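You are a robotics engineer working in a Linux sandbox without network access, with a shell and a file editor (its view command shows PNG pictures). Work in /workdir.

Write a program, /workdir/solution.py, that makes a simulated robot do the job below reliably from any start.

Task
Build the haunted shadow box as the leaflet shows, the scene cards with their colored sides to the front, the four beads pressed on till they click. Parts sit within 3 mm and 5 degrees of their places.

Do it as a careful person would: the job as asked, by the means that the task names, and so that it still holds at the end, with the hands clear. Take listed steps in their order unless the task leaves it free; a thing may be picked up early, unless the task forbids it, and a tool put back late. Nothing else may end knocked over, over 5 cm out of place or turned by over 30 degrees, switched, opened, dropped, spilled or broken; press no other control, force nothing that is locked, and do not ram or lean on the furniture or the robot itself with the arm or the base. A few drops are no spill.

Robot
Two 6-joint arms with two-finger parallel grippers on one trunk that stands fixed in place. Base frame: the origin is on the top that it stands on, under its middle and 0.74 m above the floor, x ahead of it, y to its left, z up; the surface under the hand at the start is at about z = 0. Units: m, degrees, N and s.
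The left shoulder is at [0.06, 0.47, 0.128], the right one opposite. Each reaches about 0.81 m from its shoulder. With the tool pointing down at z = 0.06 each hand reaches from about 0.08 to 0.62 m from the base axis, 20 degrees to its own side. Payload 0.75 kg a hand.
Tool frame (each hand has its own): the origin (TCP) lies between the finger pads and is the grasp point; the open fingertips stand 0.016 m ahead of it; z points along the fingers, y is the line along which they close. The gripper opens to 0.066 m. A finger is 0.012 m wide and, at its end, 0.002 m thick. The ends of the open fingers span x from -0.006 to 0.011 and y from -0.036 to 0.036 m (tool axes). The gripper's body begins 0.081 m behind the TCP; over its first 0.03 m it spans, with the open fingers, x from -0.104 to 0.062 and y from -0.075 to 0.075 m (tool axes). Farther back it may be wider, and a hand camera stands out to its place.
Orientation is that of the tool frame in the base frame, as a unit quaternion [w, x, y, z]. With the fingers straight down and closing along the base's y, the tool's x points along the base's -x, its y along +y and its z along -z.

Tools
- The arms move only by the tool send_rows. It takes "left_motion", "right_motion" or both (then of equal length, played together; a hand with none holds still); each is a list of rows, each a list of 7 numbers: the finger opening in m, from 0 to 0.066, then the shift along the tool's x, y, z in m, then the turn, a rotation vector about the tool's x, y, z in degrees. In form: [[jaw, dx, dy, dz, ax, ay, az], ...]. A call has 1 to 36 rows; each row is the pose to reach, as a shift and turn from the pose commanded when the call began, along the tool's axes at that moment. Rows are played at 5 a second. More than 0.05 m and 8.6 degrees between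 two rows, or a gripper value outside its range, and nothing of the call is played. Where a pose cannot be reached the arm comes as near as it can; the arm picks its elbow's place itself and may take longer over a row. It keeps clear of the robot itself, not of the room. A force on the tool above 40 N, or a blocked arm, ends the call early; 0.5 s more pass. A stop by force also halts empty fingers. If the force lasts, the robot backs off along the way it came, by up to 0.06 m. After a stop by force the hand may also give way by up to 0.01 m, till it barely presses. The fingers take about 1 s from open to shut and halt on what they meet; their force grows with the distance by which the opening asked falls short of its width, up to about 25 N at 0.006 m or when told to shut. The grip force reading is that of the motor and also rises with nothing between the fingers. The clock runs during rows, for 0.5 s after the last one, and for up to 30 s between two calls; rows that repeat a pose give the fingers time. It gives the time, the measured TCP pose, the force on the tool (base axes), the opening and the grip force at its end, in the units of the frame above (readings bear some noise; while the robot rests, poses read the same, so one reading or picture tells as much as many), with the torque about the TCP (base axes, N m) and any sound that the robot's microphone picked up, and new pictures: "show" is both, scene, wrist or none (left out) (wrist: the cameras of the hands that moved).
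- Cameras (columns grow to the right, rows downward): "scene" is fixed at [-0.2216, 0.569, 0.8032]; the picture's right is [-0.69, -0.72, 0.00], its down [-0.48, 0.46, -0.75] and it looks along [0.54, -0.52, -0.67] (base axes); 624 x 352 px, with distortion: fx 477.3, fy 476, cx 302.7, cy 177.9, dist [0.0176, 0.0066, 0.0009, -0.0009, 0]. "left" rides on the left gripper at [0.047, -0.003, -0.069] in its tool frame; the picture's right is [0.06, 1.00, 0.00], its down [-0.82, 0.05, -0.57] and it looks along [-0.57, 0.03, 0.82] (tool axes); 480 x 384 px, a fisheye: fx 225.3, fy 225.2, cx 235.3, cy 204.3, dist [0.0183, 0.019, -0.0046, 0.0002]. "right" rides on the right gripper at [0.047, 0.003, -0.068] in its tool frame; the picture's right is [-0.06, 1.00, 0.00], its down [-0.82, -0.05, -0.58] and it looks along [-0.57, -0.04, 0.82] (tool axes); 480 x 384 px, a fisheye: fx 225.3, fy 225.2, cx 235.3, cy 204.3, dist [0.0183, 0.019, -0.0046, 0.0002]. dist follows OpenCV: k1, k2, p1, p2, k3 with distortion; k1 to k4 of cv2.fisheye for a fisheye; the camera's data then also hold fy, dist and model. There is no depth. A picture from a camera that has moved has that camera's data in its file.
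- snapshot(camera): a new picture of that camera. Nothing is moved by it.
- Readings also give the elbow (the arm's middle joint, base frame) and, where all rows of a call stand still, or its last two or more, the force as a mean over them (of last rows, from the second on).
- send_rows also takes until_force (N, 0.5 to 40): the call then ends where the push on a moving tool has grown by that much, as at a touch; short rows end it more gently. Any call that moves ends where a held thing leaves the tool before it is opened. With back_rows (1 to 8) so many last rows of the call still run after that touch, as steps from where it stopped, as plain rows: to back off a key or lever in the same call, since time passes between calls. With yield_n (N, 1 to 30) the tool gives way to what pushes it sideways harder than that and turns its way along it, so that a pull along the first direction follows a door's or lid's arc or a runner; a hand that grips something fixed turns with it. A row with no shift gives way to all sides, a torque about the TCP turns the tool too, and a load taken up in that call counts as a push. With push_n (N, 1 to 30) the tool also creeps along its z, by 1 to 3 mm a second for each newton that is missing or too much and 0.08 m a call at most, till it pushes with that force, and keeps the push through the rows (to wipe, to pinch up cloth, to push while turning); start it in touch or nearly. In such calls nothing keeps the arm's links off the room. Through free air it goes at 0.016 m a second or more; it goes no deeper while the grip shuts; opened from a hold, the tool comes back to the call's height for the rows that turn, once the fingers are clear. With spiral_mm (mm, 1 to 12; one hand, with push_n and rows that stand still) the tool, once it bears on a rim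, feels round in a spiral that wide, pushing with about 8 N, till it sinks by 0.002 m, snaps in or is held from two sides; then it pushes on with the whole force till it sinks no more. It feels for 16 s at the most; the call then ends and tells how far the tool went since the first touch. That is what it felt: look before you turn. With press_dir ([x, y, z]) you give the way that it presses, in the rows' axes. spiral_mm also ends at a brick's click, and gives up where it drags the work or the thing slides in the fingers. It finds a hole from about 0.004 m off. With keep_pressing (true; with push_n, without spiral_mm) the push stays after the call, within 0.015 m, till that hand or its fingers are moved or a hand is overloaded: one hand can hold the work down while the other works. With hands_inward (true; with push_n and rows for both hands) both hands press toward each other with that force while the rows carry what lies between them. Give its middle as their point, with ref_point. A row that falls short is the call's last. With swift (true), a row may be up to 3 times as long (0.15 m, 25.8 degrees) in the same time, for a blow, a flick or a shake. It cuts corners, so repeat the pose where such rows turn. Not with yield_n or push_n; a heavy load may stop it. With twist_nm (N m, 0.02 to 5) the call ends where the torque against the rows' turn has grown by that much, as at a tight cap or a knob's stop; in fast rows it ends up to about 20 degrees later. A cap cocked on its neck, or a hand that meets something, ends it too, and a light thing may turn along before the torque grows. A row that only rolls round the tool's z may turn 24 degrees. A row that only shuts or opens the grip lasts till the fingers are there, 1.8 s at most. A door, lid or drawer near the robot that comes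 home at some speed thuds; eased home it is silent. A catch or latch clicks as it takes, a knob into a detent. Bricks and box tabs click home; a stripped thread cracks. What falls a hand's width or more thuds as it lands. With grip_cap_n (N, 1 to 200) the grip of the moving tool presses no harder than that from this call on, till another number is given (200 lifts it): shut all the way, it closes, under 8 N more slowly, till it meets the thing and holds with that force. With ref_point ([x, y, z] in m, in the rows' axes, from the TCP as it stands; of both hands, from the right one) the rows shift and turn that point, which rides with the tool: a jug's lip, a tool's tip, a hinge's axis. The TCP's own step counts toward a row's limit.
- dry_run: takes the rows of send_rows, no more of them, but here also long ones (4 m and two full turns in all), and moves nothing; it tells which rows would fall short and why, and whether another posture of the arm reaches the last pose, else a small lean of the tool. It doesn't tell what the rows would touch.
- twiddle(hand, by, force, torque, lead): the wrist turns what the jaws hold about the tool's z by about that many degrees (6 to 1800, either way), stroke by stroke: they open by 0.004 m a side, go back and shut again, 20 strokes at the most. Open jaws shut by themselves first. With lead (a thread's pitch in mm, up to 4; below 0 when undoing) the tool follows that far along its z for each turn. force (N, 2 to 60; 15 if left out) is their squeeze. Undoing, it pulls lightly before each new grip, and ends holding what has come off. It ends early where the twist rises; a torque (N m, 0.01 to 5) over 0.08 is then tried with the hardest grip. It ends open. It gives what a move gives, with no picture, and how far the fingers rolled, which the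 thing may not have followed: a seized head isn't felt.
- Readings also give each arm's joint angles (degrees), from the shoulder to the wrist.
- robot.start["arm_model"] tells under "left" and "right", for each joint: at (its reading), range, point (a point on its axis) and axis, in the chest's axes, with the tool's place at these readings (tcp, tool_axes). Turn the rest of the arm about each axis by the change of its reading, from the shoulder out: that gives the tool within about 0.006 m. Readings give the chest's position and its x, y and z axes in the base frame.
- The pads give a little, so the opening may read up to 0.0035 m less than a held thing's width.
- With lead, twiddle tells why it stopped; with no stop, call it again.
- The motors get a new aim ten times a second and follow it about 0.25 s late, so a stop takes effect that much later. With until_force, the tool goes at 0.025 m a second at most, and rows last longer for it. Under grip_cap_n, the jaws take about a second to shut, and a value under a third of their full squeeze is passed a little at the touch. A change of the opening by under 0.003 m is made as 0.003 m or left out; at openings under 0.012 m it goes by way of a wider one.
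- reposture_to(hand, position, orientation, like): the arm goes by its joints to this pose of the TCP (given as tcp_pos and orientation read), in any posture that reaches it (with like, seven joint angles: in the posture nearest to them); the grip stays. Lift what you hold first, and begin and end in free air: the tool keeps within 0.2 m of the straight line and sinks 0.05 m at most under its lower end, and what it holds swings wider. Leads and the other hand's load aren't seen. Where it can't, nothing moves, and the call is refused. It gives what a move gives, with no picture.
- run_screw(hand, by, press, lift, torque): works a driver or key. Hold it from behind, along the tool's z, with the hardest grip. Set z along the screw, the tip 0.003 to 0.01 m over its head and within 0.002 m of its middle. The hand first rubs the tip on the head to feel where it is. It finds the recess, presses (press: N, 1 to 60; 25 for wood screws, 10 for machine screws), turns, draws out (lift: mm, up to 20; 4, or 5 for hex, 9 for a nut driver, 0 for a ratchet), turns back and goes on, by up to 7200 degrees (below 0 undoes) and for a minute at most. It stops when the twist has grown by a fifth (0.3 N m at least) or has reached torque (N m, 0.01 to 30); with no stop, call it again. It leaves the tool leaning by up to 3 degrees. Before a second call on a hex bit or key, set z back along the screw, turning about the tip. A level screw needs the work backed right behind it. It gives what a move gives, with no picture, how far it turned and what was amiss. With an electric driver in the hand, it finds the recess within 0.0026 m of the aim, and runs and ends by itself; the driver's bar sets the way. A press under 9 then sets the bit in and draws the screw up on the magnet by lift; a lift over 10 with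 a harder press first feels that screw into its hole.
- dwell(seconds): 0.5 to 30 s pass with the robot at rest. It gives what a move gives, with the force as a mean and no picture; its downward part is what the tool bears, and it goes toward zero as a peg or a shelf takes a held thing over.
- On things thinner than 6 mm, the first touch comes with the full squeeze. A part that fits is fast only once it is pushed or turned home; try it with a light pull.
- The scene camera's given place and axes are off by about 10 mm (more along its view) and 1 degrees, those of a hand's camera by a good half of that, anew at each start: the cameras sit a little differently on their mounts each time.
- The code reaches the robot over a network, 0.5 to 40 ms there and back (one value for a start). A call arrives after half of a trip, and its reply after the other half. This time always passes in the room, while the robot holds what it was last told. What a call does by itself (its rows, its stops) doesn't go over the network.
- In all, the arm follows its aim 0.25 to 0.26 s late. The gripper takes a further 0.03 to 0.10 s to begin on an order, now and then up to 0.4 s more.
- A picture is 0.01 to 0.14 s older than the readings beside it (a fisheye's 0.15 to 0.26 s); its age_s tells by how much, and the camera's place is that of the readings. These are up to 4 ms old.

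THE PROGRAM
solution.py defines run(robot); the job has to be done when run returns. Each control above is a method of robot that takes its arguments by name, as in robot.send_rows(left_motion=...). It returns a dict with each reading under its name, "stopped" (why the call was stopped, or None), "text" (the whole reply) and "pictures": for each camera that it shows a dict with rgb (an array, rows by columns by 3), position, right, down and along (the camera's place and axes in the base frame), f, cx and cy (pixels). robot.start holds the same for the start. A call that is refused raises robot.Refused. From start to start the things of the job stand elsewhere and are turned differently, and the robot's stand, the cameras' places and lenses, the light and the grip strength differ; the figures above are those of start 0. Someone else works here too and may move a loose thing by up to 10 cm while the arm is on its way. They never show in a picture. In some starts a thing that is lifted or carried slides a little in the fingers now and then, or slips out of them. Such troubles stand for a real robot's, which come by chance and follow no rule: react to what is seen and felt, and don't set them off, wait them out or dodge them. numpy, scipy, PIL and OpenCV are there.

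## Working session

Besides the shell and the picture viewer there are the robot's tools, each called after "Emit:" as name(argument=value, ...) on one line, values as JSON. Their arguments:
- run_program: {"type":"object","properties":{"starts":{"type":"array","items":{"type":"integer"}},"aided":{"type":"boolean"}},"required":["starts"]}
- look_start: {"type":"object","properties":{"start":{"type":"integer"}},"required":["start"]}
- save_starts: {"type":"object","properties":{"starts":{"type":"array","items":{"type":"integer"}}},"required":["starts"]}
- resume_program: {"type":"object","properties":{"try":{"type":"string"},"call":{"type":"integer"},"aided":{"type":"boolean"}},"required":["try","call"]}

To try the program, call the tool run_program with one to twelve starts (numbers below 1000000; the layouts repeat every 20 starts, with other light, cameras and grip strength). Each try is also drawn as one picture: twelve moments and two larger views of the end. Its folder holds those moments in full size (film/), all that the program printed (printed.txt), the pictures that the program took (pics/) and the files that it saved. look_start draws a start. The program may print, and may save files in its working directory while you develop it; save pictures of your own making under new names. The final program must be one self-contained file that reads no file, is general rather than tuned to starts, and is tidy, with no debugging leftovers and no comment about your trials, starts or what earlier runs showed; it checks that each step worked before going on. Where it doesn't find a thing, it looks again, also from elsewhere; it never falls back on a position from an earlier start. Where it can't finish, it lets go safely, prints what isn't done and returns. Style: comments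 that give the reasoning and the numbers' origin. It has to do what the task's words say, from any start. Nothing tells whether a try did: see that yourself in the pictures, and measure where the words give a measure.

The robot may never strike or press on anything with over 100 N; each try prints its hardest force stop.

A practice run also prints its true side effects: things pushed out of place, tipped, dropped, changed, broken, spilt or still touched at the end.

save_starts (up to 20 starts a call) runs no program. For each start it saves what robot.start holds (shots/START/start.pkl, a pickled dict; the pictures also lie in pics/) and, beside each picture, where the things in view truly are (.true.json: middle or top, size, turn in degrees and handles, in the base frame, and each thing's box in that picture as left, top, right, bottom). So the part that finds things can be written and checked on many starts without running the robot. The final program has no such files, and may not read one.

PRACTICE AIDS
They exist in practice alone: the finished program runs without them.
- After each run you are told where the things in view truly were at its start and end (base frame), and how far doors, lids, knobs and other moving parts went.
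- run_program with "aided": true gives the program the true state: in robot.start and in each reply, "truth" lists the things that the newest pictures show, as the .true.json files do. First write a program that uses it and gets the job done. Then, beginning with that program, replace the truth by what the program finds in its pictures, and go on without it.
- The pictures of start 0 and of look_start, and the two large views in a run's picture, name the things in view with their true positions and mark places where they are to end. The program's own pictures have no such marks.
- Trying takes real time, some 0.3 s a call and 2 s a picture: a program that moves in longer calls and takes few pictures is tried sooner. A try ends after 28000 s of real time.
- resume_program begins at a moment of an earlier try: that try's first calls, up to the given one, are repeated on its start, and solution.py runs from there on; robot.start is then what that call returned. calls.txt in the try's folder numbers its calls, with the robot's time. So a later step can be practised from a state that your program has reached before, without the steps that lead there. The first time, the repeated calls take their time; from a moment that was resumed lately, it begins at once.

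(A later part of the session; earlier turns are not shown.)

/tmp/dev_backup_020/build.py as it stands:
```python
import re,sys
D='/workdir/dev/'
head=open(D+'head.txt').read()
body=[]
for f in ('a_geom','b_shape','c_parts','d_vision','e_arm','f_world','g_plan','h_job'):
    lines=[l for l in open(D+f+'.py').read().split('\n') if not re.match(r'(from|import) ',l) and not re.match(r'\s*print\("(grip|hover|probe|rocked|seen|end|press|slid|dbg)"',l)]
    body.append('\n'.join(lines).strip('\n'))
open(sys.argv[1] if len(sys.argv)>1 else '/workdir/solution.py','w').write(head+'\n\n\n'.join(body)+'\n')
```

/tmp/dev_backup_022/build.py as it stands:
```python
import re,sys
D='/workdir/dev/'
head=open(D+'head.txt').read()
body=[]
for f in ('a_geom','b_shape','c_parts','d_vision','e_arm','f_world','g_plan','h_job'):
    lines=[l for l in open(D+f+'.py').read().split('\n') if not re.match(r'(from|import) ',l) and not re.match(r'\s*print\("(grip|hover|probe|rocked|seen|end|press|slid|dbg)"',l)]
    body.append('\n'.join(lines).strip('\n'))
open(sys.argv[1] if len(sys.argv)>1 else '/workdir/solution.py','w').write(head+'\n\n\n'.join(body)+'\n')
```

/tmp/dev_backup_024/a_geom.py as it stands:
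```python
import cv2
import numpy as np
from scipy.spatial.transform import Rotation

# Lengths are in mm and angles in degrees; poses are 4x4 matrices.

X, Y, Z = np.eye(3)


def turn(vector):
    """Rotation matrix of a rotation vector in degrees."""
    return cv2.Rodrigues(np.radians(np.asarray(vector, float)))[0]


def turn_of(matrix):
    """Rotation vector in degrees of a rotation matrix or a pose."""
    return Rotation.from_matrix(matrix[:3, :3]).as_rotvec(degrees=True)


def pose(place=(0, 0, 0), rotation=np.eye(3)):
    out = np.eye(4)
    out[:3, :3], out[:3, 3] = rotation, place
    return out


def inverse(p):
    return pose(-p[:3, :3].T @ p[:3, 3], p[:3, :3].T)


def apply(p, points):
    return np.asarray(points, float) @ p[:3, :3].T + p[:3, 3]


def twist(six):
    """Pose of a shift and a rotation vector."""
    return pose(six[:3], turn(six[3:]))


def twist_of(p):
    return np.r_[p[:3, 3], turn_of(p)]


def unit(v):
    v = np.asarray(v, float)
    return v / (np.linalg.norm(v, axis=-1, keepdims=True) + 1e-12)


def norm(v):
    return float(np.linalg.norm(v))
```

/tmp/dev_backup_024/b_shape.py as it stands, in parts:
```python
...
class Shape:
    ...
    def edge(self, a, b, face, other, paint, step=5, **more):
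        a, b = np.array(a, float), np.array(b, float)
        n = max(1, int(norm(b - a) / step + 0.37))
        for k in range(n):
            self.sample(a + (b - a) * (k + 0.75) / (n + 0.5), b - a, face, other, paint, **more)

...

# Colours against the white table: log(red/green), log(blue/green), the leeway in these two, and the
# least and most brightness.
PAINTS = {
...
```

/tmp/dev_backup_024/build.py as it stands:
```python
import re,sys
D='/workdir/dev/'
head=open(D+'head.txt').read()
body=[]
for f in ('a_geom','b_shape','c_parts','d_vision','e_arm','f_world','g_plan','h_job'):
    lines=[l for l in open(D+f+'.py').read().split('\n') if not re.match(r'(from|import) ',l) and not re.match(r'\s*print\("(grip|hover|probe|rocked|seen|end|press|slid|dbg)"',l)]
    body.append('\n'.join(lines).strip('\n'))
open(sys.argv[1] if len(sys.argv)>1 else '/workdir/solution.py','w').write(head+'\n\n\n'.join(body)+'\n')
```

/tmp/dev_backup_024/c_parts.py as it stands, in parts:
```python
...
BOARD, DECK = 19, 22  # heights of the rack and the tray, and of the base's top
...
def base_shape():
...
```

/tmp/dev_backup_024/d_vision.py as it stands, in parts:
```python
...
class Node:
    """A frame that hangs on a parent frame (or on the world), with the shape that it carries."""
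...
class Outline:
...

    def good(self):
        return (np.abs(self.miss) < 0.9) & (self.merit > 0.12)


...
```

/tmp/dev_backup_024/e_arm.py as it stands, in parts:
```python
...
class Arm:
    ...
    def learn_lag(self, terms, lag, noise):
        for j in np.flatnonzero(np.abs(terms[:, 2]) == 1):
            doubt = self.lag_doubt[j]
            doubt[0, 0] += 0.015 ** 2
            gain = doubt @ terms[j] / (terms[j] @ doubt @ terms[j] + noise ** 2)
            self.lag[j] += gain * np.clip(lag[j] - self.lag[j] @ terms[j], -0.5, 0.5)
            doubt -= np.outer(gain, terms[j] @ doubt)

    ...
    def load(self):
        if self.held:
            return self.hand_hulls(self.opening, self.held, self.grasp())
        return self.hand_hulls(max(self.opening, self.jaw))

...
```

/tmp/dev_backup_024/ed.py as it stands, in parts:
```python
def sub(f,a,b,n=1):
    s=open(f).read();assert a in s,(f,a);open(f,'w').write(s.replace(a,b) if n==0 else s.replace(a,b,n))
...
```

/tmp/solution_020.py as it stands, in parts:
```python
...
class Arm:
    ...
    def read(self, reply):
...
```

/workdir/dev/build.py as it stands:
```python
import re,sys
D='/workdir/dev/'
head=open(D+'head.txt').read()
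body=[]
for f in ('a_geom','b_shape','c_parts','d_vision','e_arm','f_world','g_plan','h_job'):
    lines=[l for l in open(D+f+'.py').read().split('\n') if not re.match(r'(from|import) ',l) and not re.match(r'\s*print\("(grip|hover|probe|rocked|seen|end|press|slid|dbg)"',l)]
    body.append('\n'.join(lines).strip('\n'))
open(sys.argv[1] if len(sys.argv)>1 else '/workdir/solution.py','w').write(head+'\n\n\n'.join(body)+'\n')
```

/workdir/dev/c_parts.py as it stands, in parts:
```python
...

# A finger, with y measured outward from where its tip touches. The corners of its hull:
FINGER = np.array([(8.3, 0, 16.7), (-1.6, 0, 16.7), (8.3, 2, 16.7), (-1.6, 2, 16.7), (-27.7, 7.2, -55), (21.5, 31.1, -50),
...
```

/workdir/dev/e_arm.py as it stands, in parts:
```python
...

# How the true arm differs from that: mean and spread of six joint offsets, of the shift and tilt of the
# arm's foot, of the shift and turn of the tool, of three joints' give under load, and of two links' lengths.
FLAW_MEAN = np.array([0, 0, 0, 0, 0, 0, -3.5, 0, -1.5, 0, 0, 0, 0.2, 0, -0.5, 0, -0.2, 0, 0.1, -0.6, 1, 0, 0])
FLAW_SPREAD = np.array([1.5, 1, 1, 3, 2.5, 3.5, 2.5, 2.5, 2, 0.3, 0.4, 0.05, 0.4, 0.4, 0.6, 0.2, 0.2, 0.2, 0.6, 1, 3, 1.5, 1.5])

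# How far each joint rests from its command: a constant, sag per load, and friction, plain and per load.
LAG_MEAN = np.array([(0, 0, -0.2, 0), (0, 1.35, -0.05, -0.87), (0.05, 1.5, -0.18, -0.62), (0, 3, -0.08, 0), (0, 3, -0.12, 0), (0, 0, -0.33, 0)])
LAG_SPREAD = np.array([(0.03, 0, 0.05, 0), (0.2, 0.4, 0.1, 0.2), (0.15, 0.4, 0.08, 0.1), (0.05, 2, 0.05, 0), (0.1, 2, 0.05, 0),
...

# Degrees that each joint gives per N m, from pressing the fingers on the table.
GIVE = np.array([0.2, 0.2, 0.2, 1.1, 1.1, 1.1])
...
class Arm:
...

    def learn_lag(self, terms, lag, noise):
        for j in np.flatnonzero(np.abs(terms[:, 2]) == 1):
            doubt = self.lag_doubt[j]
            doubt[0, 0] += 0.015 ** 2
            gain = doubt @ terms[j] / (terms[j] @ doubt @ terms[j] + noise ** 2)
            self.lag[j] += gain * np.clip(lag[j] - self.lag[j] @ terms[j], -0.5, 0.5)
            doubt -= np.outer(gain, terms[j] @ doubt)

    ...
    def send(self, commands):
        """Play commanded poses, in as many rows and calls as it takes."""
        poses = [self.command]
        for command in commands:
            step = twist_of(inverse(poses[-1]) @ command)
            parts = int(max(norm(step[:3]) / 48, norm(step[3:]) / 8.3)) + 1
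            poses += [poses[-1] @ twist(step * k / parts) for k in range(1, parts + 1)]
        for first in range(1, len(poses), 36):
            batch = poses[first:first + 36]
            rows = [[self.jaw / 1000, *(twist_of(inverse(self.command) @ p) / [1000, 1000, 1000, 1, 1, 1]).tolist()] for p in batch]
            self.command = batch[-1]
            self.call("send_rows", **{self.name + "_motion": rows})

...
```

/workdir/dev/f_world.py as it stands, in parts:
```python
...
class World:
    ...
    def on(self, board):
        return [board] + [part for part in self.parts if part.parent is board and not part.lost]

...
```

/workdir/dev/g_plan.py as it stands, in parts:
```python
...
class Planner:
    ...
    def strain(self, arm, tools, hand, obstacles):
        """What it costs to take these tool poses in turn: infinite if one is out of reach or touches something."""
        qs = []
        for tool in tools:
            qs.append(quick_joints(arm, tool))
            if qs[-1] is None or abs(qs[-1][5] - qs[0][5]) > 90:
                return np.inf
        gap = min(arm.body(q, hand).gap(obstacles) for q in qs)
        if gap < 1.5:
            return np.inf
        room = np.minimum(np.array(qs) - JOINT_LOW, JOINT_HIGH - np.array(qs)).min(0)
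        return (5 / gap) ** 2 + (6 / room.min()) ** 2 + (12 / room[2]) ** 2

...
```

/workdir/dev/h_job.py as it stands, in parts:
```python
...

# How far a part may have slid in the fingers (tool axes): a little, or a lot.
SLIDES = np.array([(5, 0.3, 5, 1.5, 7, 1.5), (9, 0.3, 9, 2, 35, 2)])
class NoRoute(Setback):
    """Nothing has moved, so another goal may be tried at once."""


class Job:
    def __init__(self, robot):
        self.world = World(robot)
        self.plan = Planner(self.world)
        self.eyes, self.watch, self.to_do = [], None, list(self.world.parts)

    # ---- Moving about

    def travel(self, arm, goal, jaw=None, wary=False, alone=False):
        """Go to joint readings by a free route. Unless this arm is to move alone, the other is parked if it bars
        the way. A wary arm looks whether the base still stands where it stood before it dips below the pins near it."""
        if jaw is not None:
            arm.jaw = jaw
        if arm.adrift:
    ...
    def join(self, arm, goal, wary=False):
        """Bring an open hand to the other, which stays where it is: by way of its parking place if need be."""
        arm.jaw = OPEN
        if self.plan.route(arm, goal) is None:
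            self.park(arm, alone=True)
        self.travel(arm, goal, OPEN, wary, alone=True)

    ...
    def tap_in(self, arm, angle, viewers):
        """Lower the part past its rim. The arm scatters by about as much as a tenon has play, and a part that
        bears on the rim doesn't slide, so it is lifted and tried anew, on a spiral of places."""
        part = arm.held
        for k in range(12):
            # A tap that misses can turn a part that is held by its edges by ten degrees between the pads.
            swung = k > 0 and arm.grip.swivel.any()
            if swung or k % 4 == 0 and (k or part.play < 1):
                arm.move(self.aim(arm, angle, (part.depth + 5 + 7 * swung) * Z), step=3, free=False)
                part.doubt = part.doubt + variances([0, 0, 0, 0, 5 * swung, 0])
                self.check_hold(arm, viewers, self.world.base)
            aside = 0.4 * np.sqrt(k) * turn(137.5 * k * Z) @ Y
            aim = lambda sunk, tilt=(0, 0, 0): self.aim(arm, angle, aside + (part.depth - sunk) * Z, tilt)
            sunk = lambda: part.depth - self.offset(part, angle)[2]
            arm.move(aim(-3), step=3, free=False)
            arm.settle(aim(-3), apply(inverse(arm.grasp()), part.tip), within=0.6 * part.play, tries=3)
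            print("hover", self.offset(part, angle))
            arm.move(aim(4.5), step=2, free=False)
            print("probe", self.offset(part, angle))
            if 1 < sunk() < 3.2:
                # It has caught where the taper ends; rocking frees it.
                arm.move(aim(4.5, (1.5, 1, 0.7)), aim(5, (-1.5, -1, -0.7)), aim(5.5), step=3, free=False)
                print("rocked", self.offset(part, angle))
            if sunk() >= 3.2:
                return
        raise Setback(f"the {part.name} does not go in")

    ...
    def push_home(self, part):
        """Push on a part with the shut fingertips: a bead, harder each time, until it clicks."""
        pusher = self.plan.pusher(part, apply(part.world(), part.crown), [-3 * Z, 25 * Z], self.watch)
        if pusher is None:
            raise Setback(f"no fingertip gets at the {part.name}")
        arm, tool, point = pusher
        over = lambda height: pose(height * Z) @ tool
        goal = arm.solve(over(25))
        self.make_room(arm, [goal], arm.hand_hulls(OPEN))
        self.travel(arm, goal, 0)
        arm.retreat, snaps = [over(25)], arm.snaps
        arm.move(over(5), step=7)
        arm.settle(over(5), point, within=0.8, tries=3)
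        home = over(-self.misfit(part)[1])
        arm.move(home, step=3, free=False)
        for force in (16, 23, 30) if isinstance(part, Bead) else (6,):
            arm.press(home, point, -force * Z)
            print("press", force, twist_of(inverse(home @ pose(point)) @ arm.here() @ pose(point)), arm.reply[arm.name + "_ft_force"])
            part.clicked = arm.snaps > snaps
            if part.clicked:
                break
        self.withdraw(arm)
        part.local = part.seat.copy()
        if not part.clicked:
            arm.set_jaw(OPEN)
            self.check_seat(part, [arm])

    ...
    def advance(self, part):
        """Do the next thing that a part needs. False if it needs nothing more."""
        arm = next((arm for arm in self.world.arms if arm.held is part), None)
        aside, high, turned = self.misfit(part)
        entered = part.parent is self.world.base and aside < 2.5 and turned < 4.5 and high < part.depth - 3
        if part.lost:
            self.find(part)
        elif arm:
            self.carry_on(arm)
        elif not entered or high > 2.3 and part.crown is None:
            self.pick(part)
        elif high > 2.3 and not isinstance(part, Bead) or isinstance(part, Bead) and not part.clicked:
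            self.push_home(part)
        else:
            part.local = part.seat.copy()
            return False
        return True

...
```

```bash
cd /workdir/dev && cat f_world.py
```

```text
from scipy.linalg import block_diag
from e_arm import *

PLANAR = [0, 1, 5]
# What the arm's model leaves unexplained from one picture to the next.
POSE_NOISE = np.array([0.25, 0.25, 0.25, 0.08, 0.08, 0.08])
# How far a part may be from where it is thought to be: in its place, and in the fingers (tool axes).
IN_PLACE = np.array([1.0, 1.0, 0.2, 0.5, 1.0, 0.7])
IN_HAND = np.array([1.2, 0.25, 1.2, 1.2, 2.0, 0.7])


def planar(p):
    return pose(p[:3, 3] * [1, 1, 0], turn(np.degrees(np.arctan2(p[1, 0] - p[0, 1], p[0, 0] + p[1, 1])) * Z))


class Grip:
    """A way to hold a part: the pads meet at a point, along an axis that is turned about z from y; the
    fingers lean about that axis, and may reach deep past the point. A grip by the edges lets the part swivel
    between the pads. For a part that lies flat, the fingertips sink on from there until they touch what it
    lies on. tool is the tool's pose in the part's frame."""

    def __init__(self, point, heading, lean, width, cost=0.0, slack=14, deep=0, by_edges=False, sink=0):
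        rotation = turn(heading * Z) @ turn(-lean * Y) @ DOWN
        self.tool = pose(point - rotation @ (PAD - deep * Z), rotation)
        self.width, self.jaw, self.sink = width - 2 * TOE_IN * max(deep, 0), min(width + slack, OPEN), sink
        self.cost = cost + (0 if sink else ((lean + 90) % 180 - 90) / 40) ** 2
        self.swivel = np.array([0, 0.3, 0, 3, 1, 1]) * by_edges


def grips_at(points, headings, leans, width, cost=lambda point: 0.0, **more):
    return [Grip(np.array(point, float), heading, lean, width, cost(point), **more)
            for point in points for heading in headings for lean in leans]


def flat_grips(point, width, thickness):
    """Grips from either face by the side edges of a flat figure. The fingertips, which are 10 wide, are
    brought to 3 over what it lies on and then sink."""
    found = []
    for slant in range(-45, 46, 15):
        sin, cos = np.sin(np.radians(abs(slant))), np.cos(np.radians(slant))
        deep = (thickness / 2 - 3 - 5 * sin) / cos - (FINGER[0, 2] - PAD[2])
        found += grips_at([point], (0, 180), (90 + slant, -90 - slant), width, lambda p: (slant / 15) ** 2,
                       slack=10, deep=deep, by_edges=True, sink=3 / cos)
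    return found


def spread_in_world(node, spread):
    """A covariance in a node's own axes, from spreads along and about the world's axes."""
    axes = np.kron(np.eye(2), node.world()[:3, :3])
    return axes.T @ variances(spread) @ axes


class Part(Node):
    """seat is the part's place in the base's frame. It goes in from depth above that, its tip first, with
    play to each side, and is let go when it is drop short of it. The way there leads through a gate.
    turns are those about z that leave it alike, rests the ways that it can lie (the handiest first), and the
    crown is where a fingertip can push it down. It is seated with one of its grips; the spare ones serve to
    take it up or hand it on."""

    turns, tip, gates, drop, play, crown, spare_grips = (0,), np.zeros(3), (22 * Z,), 0, 0.7, None, []

    def __init__(self, name, shape, board, place, seat, seat_turn=0):
        super().__init__(name, pose(place), board, shape)
        self.board, self.place, self.seat = board, pose(place), pose(seat, turn(seat_turn * Z))
        self.doubt, self.lost, self.clicked, self.setbacks = variances(IN_PLACE), False, False, 0
        self.corners = shape.hulls.corners.reshape(-1, 3)
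        self.middle, self.size = (self.corners.min(0) + self.corners.max(0)) / 2, np.ptp(self.corners, axis=0).max()

    def tilts(self):
        """Turns that bring each side of the part to the top, about 25 degrees apart."""
        return [tilt * (turn(way * Z) @ Y) for tilt in np.linspace(0, 180, 8) for way in np.linspace(
            0, 360, 1 + int(14 * np.sin(np.radians(tilt))) * (len(self.turns) == 1), endpoint=False)]

    def orientations(self):
        return [turn(yaw * Z) @ turn(tilt) for tilt in [*self.rests, *self.tilts()]
                for yaw in range(0, 360, 360 if len(self.turns) > 1 and abs(turn(tilt)[2, 2]) > 0.99 else 18)]


class Candle(Part):
    depth, drop, play, turns, gates, rests = TENON, 5, 1, range(0, 360, 10), (12 * Z,), (0 * Y, 90 * Y)
    grips = grips_at([(0, 0, 20)], range(0, 360, 20), (-30, -24, -18, -12, -6, 0, 6, 12, 18, 24, 30), 36, slack=10)
    spare_grips = grips_at([(0, 0, 15)], range(0, 360, 20), (-60, -50, -40, 40, 50, 60), 36)


class Wall(Part):
    # It comes in sideways between its posts, which leave 5 mm at each end.
    depth, tip, gates, crown = TENON, -TENON * Z, (-30 * Y + 6 * Z, 30 * Y + 6 * Z), np.array([0, 3, WALL_HEIGHT])
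    rests = (0 * X, 90 * Y, -90 * Y, 180 * X, 90 * X, -90 * X)
    grips = grips_at([(x, 0, 88) for x in (-30, -10, 10, 30)], (0, 180), range(-60, 61, 15), 14, lambda p: (p[0] / 40) ** 2)
    spare_grips = (grips_at([(-30, 0, 40)], (0,), (60, 90, 120), 14) + grips_at([(30, 0, 40)], (0,), (-60, -90, -120), 14)
                   + grips_at([(30, 0, 40)], (180,), (60, 90, 120), 14) + grips_at([(-30, 0, 40)], (180,), (-60, -90, -120), 14)
                   + grips_at([(0, 0, 10)], (0, 180), (150, 180, 210), 14)
                   + grips_at([(0, 0, -8)], (-90, 90), (-135, -120, -105, 105, 120, 135), 60, deep=-1.5))


class Card(Part):
    # The fingers stay above the card behind; the grooves guide the last few millimetres.
    depth, drop, play, crown, rests = WALL_HEIGHT, 11, 2, CARD_HEIGHT * Z, (0 * Y, 90 * Y, -90 * Y)
    grips = grips_at([(0, y, 97) for y in range(-45, 46, 15)], (-90, 90), range(-50, 51, 10), 3, lambda p: (p[1] / 45) ** 2, slack=11)


class Roof(Part):
    depth, play, crown, rests = PIN_TOP - POST_TOP, 1.5, np.array([0, -21, 26]), (0 * X,)
    grips = grips_at([(0, y, 15) for y in (-10, 0)], (-90, 90), range(-45, 46, 9), 20, lambda p: (p[1] / 15) ** 2)


class Bead(Part):
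    # Until it is pressed on, it rests 1.2 mm high.
    depth, drop, play, turns, crown = PIN_TOP - POST_TOP - 4, 2, 1, range(0, 360, 20), 18 * Z
    rests = (0 * Y, 90 * Y, 180 * Y)
    grips = grips_at([(0, 0, 10)], turns, (-50, -40, -28, -15, 0, 15, 28, 40, 50), 15.6)
    spare_grips = grips_at([(0, 0, 10)], turns, (-140, -130, -80, -65, -50, 50, 65, 80, 130, 140), 15.6, lambda p: 2, deep=-2.5)


class Figure(Part):
    depth, tip, rests = TENON, -TENON * Z, (90 * Y, 0 * X, 90 * X, 180 * X)

    def __init__(self, name, *more):
        super().__init__(name, figure_shape(name), *more)
        outline = np.array(FIGURES[name][1])
        wide, height = outline[np.argmax(outline[:, 0] * (outline[:, 1] > 12))]
        self.grips = grips_at([(0, 0, 14)], (-90, 90), range(-45, 46, 15), 4)
        if name == "cat":
            wide, height = 9.6, 30
        # Under the roof's edge there is no room for a finger behind a figure: those are held by their edges.
        # The deeper the fingers reach past the widest place, the farther it can slide without falling out.
        for deep, cost in {"ghost": ((8, 1), (4, 3), (2, 5), (0, 8)), "pumpkin": ((4, 2), (0, 4))}.get(name, [(0, 2)]):
            self.grips += grips_at([(0, 0, height)], (0, 180), [*range(-56, 57, 8), -20, 20], 2 * wide, lambda p: cost,
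                                slack=10, deep=deep, by_edges=True)
        self.spare_grips = (grips_at([(0, 0, -7), (0, 0, 14)], (-90, 90), range(0, 360, 20), 4, lambda p: 1)
                            + flat_grips((0, 0, -8), 24, 4))
        if name in ("cat", "pumpkin"):
            self.spare_grips += flat_grips((0, 0, height), 2 * wide, 4)


class World:
    """Where everything is. One Kalman filter holds the flaws of both arms and the places of the three
    boards, since each picture ties one to the other; the parts hang on the boards or the hands."""

    def __init__(self, robot):
        self.left, self.right = self.arms = Arm(robot, "left"), Arm(robot, "right")
        self.left.other, self.right.other = self.right, self.left
        self.room = Hulls.join([room_hulls(), leaflet_hulls(470)])
        self.base = Node("base", pose((335, -40, 0)), None, base_shape())
        self.rack = Node("rack", pose((350, 230, 0)), None, board_shape(125, 125))
        self.tray = Node("tray", pose((340, -315, 0)), None, board_shape(125, 130))
        self.boards = [self.base, self.rack, self.tray]
        self.doubt = variances(np.r_[FLAW_SPREAD, FLAW_SPREAD, [35, 30, 9] * 3])
        rack, tray, top = self.rack, self.tray, BOARD
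        self.candles = [Candle("candle", candle_shape(), tray, (x, -102, top), (79, y, DECK - TENON)) for x, y in ((25, 32), (93, -32))]
        self.walls = [Wall("wall", wall_shape(), rack, (x, 100, top), (0, y, DECK), angle)
                      for x, y, angle in ((-62, -80, 180), (62, 80, 0))]
        self.cards = [Card(colour + " card", card_shape(colour), rack, (x, -35, 5), (40 - 20 * k, 0, DECK))
                      for k, (colour, x) in enumerate(zip(CARD_COLOURS, (-46, 0, 92, -92, 46)))]
        self.roof = Roof("roof", roof_shape(), tray, (51, 34, top), (0, 0, POST_TOP))
        self.beads = [Bead("bead", bead_shape(), tray, (-98, 90 - 60 * k, top), (x, y, POST_TOP + 4)) for k, (x, y) in enumerate(POSTS)]
        self.figures = [Figure(name, tray, (-46.5, y, top), seat) for name, y, seat in (
            ("pumpkin", 99, (-85, 0, DECK)), ("ghost", -27, (-85, 52, DECK)), ("cat", 36, (-85, -52, DECK)),
            ("bat", -95, (0, 0, POST_TOP + 26)))]
        self.parts = self.candles + self.walls + self.cards + [self.roof] + self.beads + self.figures

    def on(self, board):
        return [board] + [part for part in self.parts if part.parent is board and not part.lost]

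    @property
    def things(self):
        return self.boards + [part for part in self.parts if not part.lost]

    @property
    def scene(self):
        return self.things + [node for arm in self.arms for node in (arm.tool, *arm.fingers)]

    def slots(self, thing):
        """Where an arm's flaws or a board's place lie in the filter."""
        n = len(FLAW_MEAN)
        if thing in self.arms:
            return np.arange(n) + n * self.arms.index(thing)
        return np.arange(3) + 2 * n + 3 * self.boards.index(thing)

    def unsettle(self, board, shift, angle):
        i = self.slots(board)
        self.doubt[i, i] += np.array([shift, shift, angle]) ** 2

    def views(self, *arms):
        views = [arm.mask_fingers(arm.view()) for arm in arms]
        for view, arm in zip(views, arms):
            view.arm = arm
        return views

    def prepare(self, views, targets, loose=None, doubt=np.zeros((0, 0))):
        """A fit of the hands, the boards and perhaps a loose node, which may be off with the covariance doubt."""
        effects = np.zeros((6 * 5, len(self.doubt)))
        for k, arm in enumerate(self.arms):
            effects[6 * k:6 * k + 6, self.slots(arm)] = arm.flaw_effects()
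            arm.nudge, arm.tool.local = np.eye(4), arm.true_pose(arm.q)
        for k, board in enumerate(self.boards):
            effects[12 + 6 * k + np.array(PLANAR), self.slots(board)] = 1
        shared = effects @ self.doubt @ effects.T + variances(np.r_[POSE_NOISE, POSE_NOISE, np.zeros(18)])
        free = [arm.tool for arm in self.arms] + self.boards + ([loose] if loose else [])
        fit = Fit(views, targets, free, block_diag(shared, doubt), self.scene)
        fit.effects, fit.shared = effects, shared
        return fit

    def commit(self, fit):
        """Pass what the fit has found on to the filter."""
        gain = self.doubt @ fit.effects.T @ np.linalg.inv(fit.shared)
        change = gain @ fit.drift()[:30]
        self.doubt -= gain @ (fit.shared - fit.covariance[:30, :30]) @ gain.T
        # A large step is true only to first order.
        self.doubt = (self.doubt + self.doubt.T) / 2 + np.diag((0.04 * change) ** 2 * (np.arange(len(change)) < 2 * len(FLAW_MEAN)))
        for arm in self.arms:
            arm.flaws = arm.flaws + change[self.slots(arm)]
            arm.nudge = inverse(arm.true_pose(arm.q)) @ arm.tool.local
        for board in self.boards:
            board.local = planar(board.local)

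    def seek_board(self, views, board, targets):
        """Fit a board, with what stands on it, to the views, searching as widely as the filter is unsure."""
        fit, view = self.prepare(views, targets), views[0]
        tool = view.arm.tool
        # The board's seeming error, in its own axes, is its own less the hand's.
        relative = inverse(board.local) @ tool.local
        seeming, i, k = np.zeros((6, 30)), 6 * fit.free.index(tool), 6 * fit.free.index(board)
        seeming[:, k:k + 6] = np.eye(6)
        seeming[:, i:i + 6] = -np.array([twist_of(relative @ twist(step) @ inverse(relative)) for step in 0.01 * np.eye(6)]).T / 0.01
        doubt = seeming @ fit.shared @ seeming.T
        size = np.sqrt(np.trace(doubt[:3, :3]))
        if size < 1.5:
            return fit.run()
        own_share, results = (fit.shared @ seeming.T @ np.linalg.inv(doubt))[k:k + 6], []
        for found in candidates([view], targets, board, doubt, self.scene, count=8000 if size > 20 else 1500, keep=5):
            board.local = planar(board.local @ twist(own_share @ twist_of(inverse(board.local) @ found)))
            tool.local = board.local @ inverse(found) @ tool.local
            results.append((fit.run().merit(), fit.state()))
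            fit.restore(fit.prior)
        fit.restore(max(results, key=lambda r: r[0])[1])
        return fit.run((2, 1.5))

    def find_board(self, views, board, targets):
        """The fit, if the views show the board where it was, or nudged, or moved; else None."""
        saved = self.doubt.copy()
        for shift, angle, needed in ((0, 0, 0), (4, 2, 50), (50, 12, 100)):
            self.unsettle(board, shift, angle)
            fit = self.seek_board(views, board, targets)
            # One of the things on it may have been taken away.
            share, count = max(fit.support(board, *(t for t in targets if t is not gone)) for gone in targets)
            if share > 0.62 and count > max(needed, 25) or count <= 25 and not needed:
                return fit
            fit.restore(fit.prior)
        self.doubt = saved

    def refind(self, views, part, node, doubt, wider):
        """Search round where a part is thought to be, and move the node that it hangs on (or itself) if the
        views bear out another pose clearly better. True then."""
        before = node.local

        def refine(local, covariance):
            node.local = local
            fit = Fit(views, [part], [node], covariance, self.scene).run()
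            return fit.merit(), fit.support()[0], node.local

        best = stay = refine(before, doubt)
        for covariance in wider:
            node.local = before
            found = candidates(views, [part], node, covariance, self.scene, count=2500, keep=4)
            best = max([best] + [refine(local, covariance / 16 + doubt) for local in found], key=lambda r: r[0])
            if best[1] > 0.6:
                break
        moved = best[0] > 1.35 * stay[0] + 3 and best[1] > 0.55
        node.local = best[2] if moved else before
        return moved

    def look(self, views, board=None, part=None, wider=()):
        """Bring the filter up to date with what the views show of a board (without one: of all, where they are
        thought to be) and of a part. Returns the fit, or None if the board isn't where the views could show it."""
        targets = [node for b in ([board] if board else self.boards) for node in self.on(b) if node is not part]
        fit = self.find_board(views, board, targets) if board else self.prepare(views, targets).run()
        if fit and part:
            node = part.parent if any(arm.held is part for arm in self.arms) else part
            moved, state = self.refind(views, part, node, part.doubt, wider), fit.state()
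            fit.restore(fit.prior)
            fit = self.prepare(views, targets + [part], node, part.doubt + (wider[0] / 16 if moved else 0))
            fit.restore(state)
            fit.run()
        if fit:
            self.commit(fit)
        return fit

    def under(self, points, part):
        """The height of the table, the board or the roof that lies under each point."""
        heights = np.zeros(points.shape[:-1])
        for node in self.boards + [self.roof]:
            if node is not part and node in self.things and node.chain()[-1] in self.boards:
                world, half = node.world(), node.shape.hulls.corners[0].max(0)
                over = (np.abs((points - world[:3, 3]) @ world[:3, :2]) < half[:2]).all(-1) & (points[..., 2] > world[2, 3] - 30)
                heights[over] = world[2, 3] + half[2]
        return heights

    def spots(self, views, part, last):
        """Where, between the robot and the leaflet, the views show something that may be a lost part; the most
        likely first. A view counts for the places that it can see, and the less the farther off they are."""
        places = np.mgrid[90:self.room.corners[-1, 0, 0]:8, -600:600:8, 0:151:150].reshape(3, -1).T
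        places = places[np.hypot(places[:, 0] - 60, np.abs(places[:, 1]) - 470) > 110]
        places[:, 2] = self.under(places, part) + 8
        scores, weights, found = np.zeros(len(places)), 0.5, []
        for view in views:
            eye, pixels = view.camera.world()[:3, 3], view.pixels(places)[None]
            weight = lookup(view.open, pixels)[0] * ~hidden(places, eye, self.things) * np.exp(-(((places - eye) / 450) ** 2).sum(1) ** 2)
            scores, weights = scores + weight * lookup(view.knots(view.focal[0] * part.size / 300), pixels)[0], weights + weight
        scores *= np.exp(-np.linalg.norm(places - last, axis=1) / 500) / weights
        while scores.max() > 0.2:
            found.append(places[scores.argmax()])
            scores[np.linalg.norm(places - found[-1], axis=1) < 0.6 * part.size] = 0
        return found

    def placings(self, views, part, spot):
        """For each orientation, the pose near a spot at which the views best show a part that has come down
        on what lies there; the best first. A view counts by how large the part looks in it, or else any
        streak would pass for a plate seen edge on."""
        step, found = max(part.size / 14, 2.5), []
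        places, sights = spot + step * np.mgrid[-7:8, -7:8, :1].reshape(3, -1).T, [view.camera.world()[:3, 3] - spot for view in views]
        for rotation in part.orientations():
            points = (part.shape.at[::4] - part.middle) @ rotation.T
            middles = places * [1, 1, 0] + np.outer((self.under(places[:, None] + points * [1, 1, 0], part) - points[:, 2]).max(1), Z)
            middle, scores = np.median(middles, 0), 0
            part.local, trials = pose(middle - rotation @ part.middle, rotation), np.c_[(middles - middle) @ rotation, 0 * middles]
            for view, sight in zip(views, sights):
                size = np.linalg.eigvalsh(np.cov(np.cross(points, unit(sight)).T))[1:].prod() ** 0.25
                blur = max(round(0.8 * view.focal[0] * step / norm(sight)), 2)
                scores += size * (Match([view], [part], part, [part]).score(trials, blur) - 0.4)
            found.append((scores.max(), pose(middles[scores.argmax()] - rotation @ part.middle, rotation)))
        return [local for _, local in sorted(found, key=lambda f: -f[0])]

    def bear_out(self, views, part, local):
        """Fit a part from near a pose. Gives how well the views then bear it out (0 to 1), and the pose."""
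        part.local, scene = local, self.things + [part]
        doubt = spread_in_world(part, (3, 3, 3, 9, 9, 8))  # half a step of the search
        part.local = candidates(views, [part], part, doubt, scene, count=500, keep=1)[0]
        fit = Fit(views, [part], [part], doubt, scene).run()
        share, count = fit.support()
        colour = min(colour_match(views, part, scene) / 0.4, 1)
        return np.sqrt(share * fit.weakest_support()) * count / (count + 10) * colour, part.local

    def identify(self, views, part, spot):
        """Try a lost part at a spot in every orientation, and in its seat and its place in the kit. If near views
        bear it out, it is put there. True then. A wrong fit scores up to about 0.4."""
        slots = [self.base.local @ part.seat, part.board.local @ part.place]
        results = [self.bear_out(views, part, local) for local in slots + self.placings(views, part, spot)[:120]]
        # A pose that is sunk in something deeper than a fit errs is suspect, though a corner may have caught in a slot.
        solid = Hulls.join([Hulls(self.room.corners[0])] + [node.shape.cores.moved(node.world()) for node in self.things])
        results[2:] = [(merit * (0.7 if part.shape.cores.moved(local).gap(solid) < -3 else 1), local) for merit, local in results[2:]]
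        merit, local = max(results, key=lambda result: result[0])
        print("dbg", spot.round(), round(merit, 2), np.argsort([-r[0] for r in results])[:4], apply(local, part.middle).round(), local[2, :3])
        if merit < 0.48:
            return False
        # A round part is taken as turned so that one of its grips closes level.
        spin = np.degrees(np.arctan2(local[2, 1], local[2, 0])) * (len(part.turns) > 1)
        part.local, part.doubt, part.lost = local @ pose(rotation=turn(spin * Z)), variances([1] * 6), False
        middle = apply(local, part.middle)
        if self.under(middle[None], part)[0]:
            part.hang(min(self.boards, key=lambda board: norm(board.local[:3, 3] - middle)))
        return True
```

```bash
cd /workdir/dev && python3 build.py /tmp/chk.py && python3 - <<'E'
import ast,re,collections
src=open('/tmp/chk.py').read();t=ast.parse(src)
words=collections.Counter(re.findall(r'[A-Za-z_]\w*',src))
for n in ast.walk(t):
    if isinstance(n,(ast.FunctionDef,ast.ClassDef)) and words[n.name]<2: print('unused def',n.name)
    if isinstance(n,ast.Attribute) and isinstance(n.ctx,ast.Store) and words[n.attr]<2: print('unused attr',n.attr)
loads=collections.Counter(n.attr for n in ast.walk(t) if isinstance(n,ast.Attribute) and isinstance(n.ctx,ast.Load))
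print('attrs never loaded',{n.attr for n in ast.walk(t) if isinstance(n,ast.Attribute) and isinstance(n.ctx,ast.Store) and not loads[n.attr]})
nl=collections.Counter(n.id for n in ast.walk(t) if isinstance(n,ast.Name) and isinstance(n.ctx,ast.Load))
for n in t.body:
    if isinstance(n,ast.Assign):
        for x in ast.walk(n):
            if isinstance(x,ast.Name) and isinstance(x.ctx,ast.Store) and not nl[x.id]: print('unused const',x.id)
for f in ast.walk(t):
    if isinstance(f,ast.FunctionDef):
        L={n.id for n in ast.walk(f) if isinstance(n,ast.Name) and isinstance(n.ctx,ast.Load)}
        S={n.id for n in ast.walk(f) if isinstance(n,ast.Name) and isinstance(n.ctx,ast.Store)}|{a.arg for a in f.args.args}
        u=S-L-{'_','self'}
        if u: print(f.name,'unused locals',u)
import builtins
defined={n.id for n in ast.walk(t) if isinstance(n,ast.Name) and isinstance(n.ctx,ast.Store)}|{n.name for n in ast.walk(t) if isinstance(n,(ast.FunctionDef,ast.ClassDef,ast.ExceptHandler))}|{a.arg for a in ast.walk(t) if isinstance(a,ast.arg)}|{(a.asname or a.name) for n in ast.walk(t) if isinstance(n,(ast.Import,ast.ImportFrom)) for a in n.names}
print('undefined',set(nl)-defined-set(dir(builtins)))
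print('long lines',sum(len(l)>130 for l in src.split('\n')),max(map(len,src.split('\n'))),len(src.split('\n')))
print([l.strip() for l in src.split('\n') if 'print(' in l])
E
diff <(grep -n "^import\|^from" /tmp/solution_020.py) <(grep -n "^import\|^from" /tmp/chk.py); python3 -m pyflakes --version; python3 -m pycodestyle --version
```

```text
attrs never loaded set()
undefined {'eigh'}
long lines 23 144 2289
['print("dbg drag", shift, arm.name, tool[:3, 3], tool[:3, 2])', 'print(f"{name}: {setback}")', 'print(setback)', 'print("Not done: " + ", ".join(part.name for part in job.to_do) if job.to_do else "The shadow box is built.")']
python3.13: No module named pyflakes
python3.13: No module named pycodestyle
```

```bash
cd /workdir/dev && grep -n "eigh\b" /tmp/solution_020.py | grep -v "[wh]eigh" | head -3; tail -n3 ../runs/020_start*/printed.txt | cut -c1-150 | head -70
```

```text
==> ../runs/020_start32/printed.txt <==
The shadow box is built.

==> ../runs/020_start33/printed.txt <==
The shadow box is built.

==> ../runs/020_start34/printed.txt <==
bead: the bead has slid in the fingers
The shadow box is built.

==> ../runs/020_start35/printed.txt <==
cat: there is no way to take the cat
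cat: given up
Not done: cat, bat

==> ../runs/020_start36/printed.txt <==
bead: the fingers missed the bead
bead: the bead is not where it was
The shadow box is built.

==> ../runs/020_start37/printed.txt <==
bead: the bead has slid in the fingers
pumpkin: the pumpkin has slid in the fingers
The shadow box is built.

==> ../runs/020_start38/printed.txt <==
ghost: the ghost has slid in the fingers
The shadow box is built.

==> ../runs/020_start39/printed.txt <==
ghost: the ghost does not go in
ghost: the ghost has slid in the fingers
The shadow box is built.

==> ../runs/020_start40/printed.txt <==
bead: the bead cannot be seated as it is held
bead: given up
Not done: bead, bead, bead, bead, pumpkin, ghost, cat, bat

==> ../runs/020_start41/printed.txt <==
cat: the cat does not go in
cat: the cat has slid in the fingers
The shadow box is built.

==> ../runs/020_start42/printed.txt <==
The shadow box is built.

==> ../runs/020_start43/printed.txt <==
bead: the bead has caught on the way in
bead: the bead has caught on the way in
The shadow box is built.
```

```bash
cd /workdir/dev && cat > head.txt <<'E'
"""Builds the haunted shadow box in the leaflet's order: candles, walls, cards, roof, beads, figures.

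The arms' readings are off by more than the parts have play, so the hands' cameras steer every step. Edge
models of the kit are fitted to their pictures, and one filter learns from these fits where the three boards
stand and how each arm truly moves. A part is looked at before it is taken, changes hands if the hand that
reaches it cannot seat it, goes into its seat while the other hand's camera watches, and is looked at again.
Whatever goes wrong is a Setback: the job gets its hands clear, seeks what has moved or fallen, and goes on.

Lengths are in mm and angles in degrees; poses are 4x4 matrices.
"""

from contextlib import suppress

import cv2
import numpy as np
from scipy.linalg import block_diag, eigh
from scipy.spatial.transform import Rotation


E
cat > build.py <<'E'
import re,sys,ast,builtins
D='/workdir/dev/'
head=open(D+'head.txt').read()
body=[]
for f,title in (('a_geom','Geometry'),('b_shape','Shapes'),('c_parts','The kit and the robot'),('d_vision','Seeing'),('e_arm','The arms'),('f_world','The parts and their places'),('g_plan','Planning'),('h_job','The job')):
    lines=[l for l in open(D+f+'.py').read().split('\n') if not re.match(r'(from|import) ',l) and not re.match(r'\s*print\("(grip|hover|probe|rocked|seen|end|press|slid|dbg)\b',l)]
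    text='\n'.join(lines).strip('\n')
    body.append(f'# ======== {title} ========\n\n'+('\n' if text.startswith(('def ','class ')) else '')+text)
src=head+'\n\n\n'.join(body)+'\n'
t=ast.parse(src)
used={n.id for n in ast.walk(t) if isinstance(n,ast.Name) and isinstance(n.ctx,ast.Load)}
defined={n.id for n in ast.walk(t) if isinstance(n,ast.Name) and isinstance(n.ctx,ast.Store)}|{n.name for n in ast.walk(t) if isinstance(n,(ast.FunctionDef,ast.ClassDef,ast.ExceptHandler))}|{a.arg for a in ast.walk(t) if isinstance(a,ast.arg)}|{(a.asname or a.name) for n in ast.walk(t) if isinstance(n,(ast.Import,ast.ImportFrom)) for a in n.names}
assert not used-defined-set(dir(builtins)),used-defined-set(dir(builtins))
assert src.count('print(')==3,[l for l in src.split('\n') if 'print(' in l]
exec(compile(src,'solution','exec'),{})
open(sys.argv[1] if len(sys.argv)>1 else '/workdir/solution.py','w').write(src)
print('built',len(src.split('\n')),'lines; over 130:',[i+1 for i,l in enumerate(src.split('\n')) if len(l)>130])
E
python3 - <<'E'
from ed import *
sub('a_geom.py','''# Lengths are in mm and angles in degrees; poses are 4x4 matrices.

''','')
sub('b_shape.py','''# Colours against the white table: log(red/green), log(blue/green), the leeway in these two, and the
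# least and most brightness.''','''# The kit's colours as the hands' cameras show them against the white table: log(red/green), log(blue/green),
# the leeway in these two, and the least and most brightness, from shade to full light.''')
sub('c_parts.py','''# A finger, with y measured outward from where its tip touches. The corners of its hull:''','''# The corners of a finger's hull, from its stated size and its outline in its own camera's picture. y is measured
# outward from where its tip touches.''')
sub('d_vision.py','''    def good(self):
''','''    def good(self):
        """The points that lie within a pixel of a clear edge."""
''')
sub('e_arm.py','''# How the true arm differs from that: mean and spread of six joint offsets, of the shift and tilt of the
# arm's foot, of the shift and turn of the tool, of three joints' give under load, and of two links' lengths.''','''# How the true arm differs from that: mean and spread of six joint offsets, of the shift and tilt of the
# arm's foot, of the shift and turn of the tool, of three joints' give under load, and of two links' lengths.
# The spreads add up to the stated few millimetres and 2 to 6 degrees; the pictures narrow them as the job goes on.''')
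sub('e_arm.py','''# How far each joint rests from its command: a constant, sag per load, and friction, plain and per load.''','''# How far each joint rests from its command: a constant, sag per load, and friction, plain and per load.
# These are first guesses that give the stated centimetre of droop; every free move corrects them.''')
sub('e_arm.py','''# Degrees that each joint gives per N m, from pressing the fingers on the table.''','''# Degrees that each joint gives per N m, measured with the fingers pressing on the table.''')
sub('e_arm.py','''        """Play commanded poses, in as many rows and calls as it takes."""''','''        """Play commanded poses, in as many rows and calls as it takes: a row may go 50 mm and 8.6 degrees,
        and a call has 36 rows at most."""''')
sub('e_arm.py','''    def learn_lag(self, terms, lag, noise):
''','''    def learn_lag(self, terms, lag, noise):
        """A Kalman update for each joint that has moved far enough to show its friction."""
''')
sub('f_world.py','''        self.base = Node("base", pose((335, -40, 0)), None, base_shape())
''','''        # The middle of the work area, its left and its right: where the search for each board begins.
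        self.base = Node("base", pose((335, -40, 0)), None, base_shape())
''')
sub('f_world.py','''        rack, tray, top = self.rack, self.tray, BOARD
''','''        # Each part's pocket in the rack or the tray, and its seat in the base as the leaflet shows it.
        rack, tray, top = self.rack, self.tray, BOARD
''')
sub('f_world.py','''        """The fit, if the views show the board where it was, or nudged, or moved; else None."""''','''        """The fit, if the views show the board where it was, or nudged, or moved by up to 10 cm; else None.
        A true fit has about 0.85 of its edge points borne out, a false one under half; and the wider the
        search, the more points it takes to trust it."""''')
sub('f_world.py','''        bear it out, it is put there. True then. A wrong fit scores up to about 0.4."""''','''        bear it out, it is put there. True then. Clutter can pass for a part with a merit of up to about 0.4."""''')
sub('g_plan.py','''        """What it costs to take these tool poses in turn: infinite if one is out of reach or touches something."""''','''        """What it costs to take these tool poses in turn: infinite if one is out of reach or touches something.
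        A cost of 1 stands for 5 mm of room, 6 degrees to a joint's limit, or 12 to the elbow's."""''')
sub('h_job.py','''# How far a part may have slid in the fingers (tool axes): a little, or a lot.''','''# How far a part may have slid in the fingers (tool axes): a little, or a lot. The pads leave it free to shift
# along x and z and to turn about y.''')
sub('h_job.py','''    """Nothing has moved, so another goal may be tried at once."""''','''    """The arm has not set out, so another goal may be tried at once."""''')
sub('h_job.py','''class Job:
    def __init__(self, robot):
''','''class Job:
    """Carries out the steps. eyes are the places from which the present part's seat has been watched, and
    watch is the arm that was last near the work."""

    def __init__(self, robot):
''')
sub('h_job.py','''        bears on the rim doesn't slide, so it is lifted and tried anew, on a spiral of places."""''','''        bears on the rim doesn't slide, so it is lifted and tried anew, on a spiral of places. Told to go 4.5 mm
        deep, the soft arm stays within 1 mm of a rim that it bears on, and sinks past 3.2 if it is free."""''')
sub('h_job.py','''        """Push on a part with the shut fingertips: a bead, harder each time, until it clicks."""''','''        """Push on a part with the shut fingertips: a bead, harder each time, until it clicks. A push fit takes
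        up to 24 N, and the robot stops at 40."""''')
sub('h_job.py','''        """Do the next thing that a part needs. False if it needs nothing more."""''','''        """Do the next thing that a part needs. False if it needs nothing more: it has to sit within 3 mm and
        5 degrees, less what a fit may err."""''')
E
python3 build.py /tmp/chk.py; awk 'length>130{print FILENAME": "FNR": "$0}' /tmp/chk.py | cut -c1-170
```

```text
built 2332 lines; over 130: [358, 390, 524, 764, 777, 846, 940, 1001, 1083, 1226, 1279, 1285, 1339, 1354, 1439, 1452, 1455, 1457, 1482, 1735, 1965, 2161, 2290]
/tmp/chk.py: 358:         shape.plate([(y + 2.3 * np.cos(a), z + 3.2 * np.sin(a)) for a in np.radians(range(0, 360, 45))], 2, paint, hole=True, dark=1)
/tmp/chk.py: 390:                   box((-112, -24, -146), (-55, 24, -95)), box((-55, -22, -140), (22, 22, -110)), box((-36, -36, -232), (36, 36, -140)))
/tmp/chk.py: 524:         return np.sqrt(np.abs(size * blur(blur(np.linalg.norm(edges, axis=2), 0.1) - np.linalg.norm(blur(edges, 0.1), axis=2), 0.2)))
/tmp/chk.py: 764:                 self.sets.append((view, sign, inverse(eye) @ frame, points, edges[:, 3:].astype(np.float32), marks[:, 3].astype(int)))
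/tmp/chk.py: 777:                 total += lookup(view.paint_map(paint, blur), pixels[:, len(angles):][:, paints == paint]).sum(1) * 0.7 / len(paints)
/tmp/chk.py: 846: LAG_MEAN = np.array([(0, 0, -0.2, 0), (0, 1.35, -0.05, -0.87), (0.05, 1.5, -0.18, -0.62), (0, 3, -0.08, 0), (0, 3, -0.12, 0), (0, 0, -0.33, 0)])
/tmp/chk.py: 940:         angles = np.array(reply[self.name + "_joint angles"])[[0, 1, 3, 4, 5, 6]] * np.array([-self.side, 1, 1] * 2)[[0, 1, 2, 3, 4, 0]]
/tmp/chk.py: 1001:             rows = [[self.jaw / 1000, *(twist_of(inverse(self.command) @ p) / [1000, 1000, 1000, 1, 1, 1]).tolist()] for p in batch]
/tmp/chk.py: 1083:                 self.follow([self.q + np.r_[0, 0, 0, np.linalg.solve(levers.T @ levers + 0.02 * np.eye(3), levers.T @ miss[[0, 1, 5]])]])
/tmp/chk.py: 1226:     grips = grips_at([(0, y, 97) for y in range(-45, 46, 15)], (-90, 90), range(-50, 51, 10), 3, lambda p: (p[1] / 45) ** 2, slack=11)
/tmp/chk.py: 1279:         self.candles = [Candle("candle", candle_shape(), tray, (x, -102, top), (79, y, DECK - TENON)) for x, y in ((25, 32), (93, -32))]
/tmp/chk.py: 1285:         self.beads = [Bead("bead", bead_shape(), tray, (-98, 90 - 60 * k, top), (x, y, POST_TOP + 4)) for k, (x, y) in enumerate(POSTS)]
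/tmp/chk.py: 1339:         self.doubt = (self.doubt + self.doubt.T) / 2 + np.diag((0.04 * change) ** 2 * (np.arange(len(change)) < 2 * len(FLAW_MEAN)))
/tmp/chk.py: 1354:         seeming[:, i:i + 6] = -np.array([twist_of(relative @ twist(step) @ inverse(relative)) for step in 0.01 * np.eye(6)]).T / 0.01
/tmp/chk.py: 1439:             weight = lookup(view.open, pixels)[0] * ~hidden(places, eye, self.things) * np.exp(-(((places - eye) / 450) ** 2).sum(1) ** 2)
/tmp/chk.py: 1452:         places, sights = spot + step * np.mgrid[-7:8, -7:8, :1].reshape(3, -1).T, [view.camera.world()[:3, 3] - spot for view in views]
/tmp/chk.py: 1455:             middles = places * [1, 1, 0] + np.outer((self.under(places[:, None] + points * [1, 1, 0], part) - points[:, 2]).max(1), Z)
/tmp/chk.py: 1457:             part.local, trials = pose(middle - rotation @ part.middle, rotation), np.c_[(middles - middle) @ rotation, 0 * middles]
/tmp/chk.py: 1482:         results[2:] = [(merit * (0.7 if part.shape.cores.moved(local).gap(solid) < -3 else 1), local) for merit, local in results[2:]]
/tmp/chk.py: 1735:             path = np.clip(path, np.minimum(JOINT_LOW + 2, np.minimum(start, goal)), np.maximum(JOINT_HIGH - 2, np.maximum(start, goal)))
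/tmp/chk.py: 1965:                 for spot in [s for s in w.spots(views, part, last)[:len(checked) + 2] if all(norm(s - c) > part.size / 3 for c in checked)][:2]:
/tmp/chk.py: 2161:         arm.held, part.parent, part.local, part.clicked = None, w.base, part.seat @ pose(rotation=turn(angle * Z)), arm.snaps > snaps
/tmp/chk.py: 2290:             goal = self.plan.vantage(arm, points, [near, arm.other.body(arm.other.q, arm.other.load())], (240, 280, 320), (30, 45))
```

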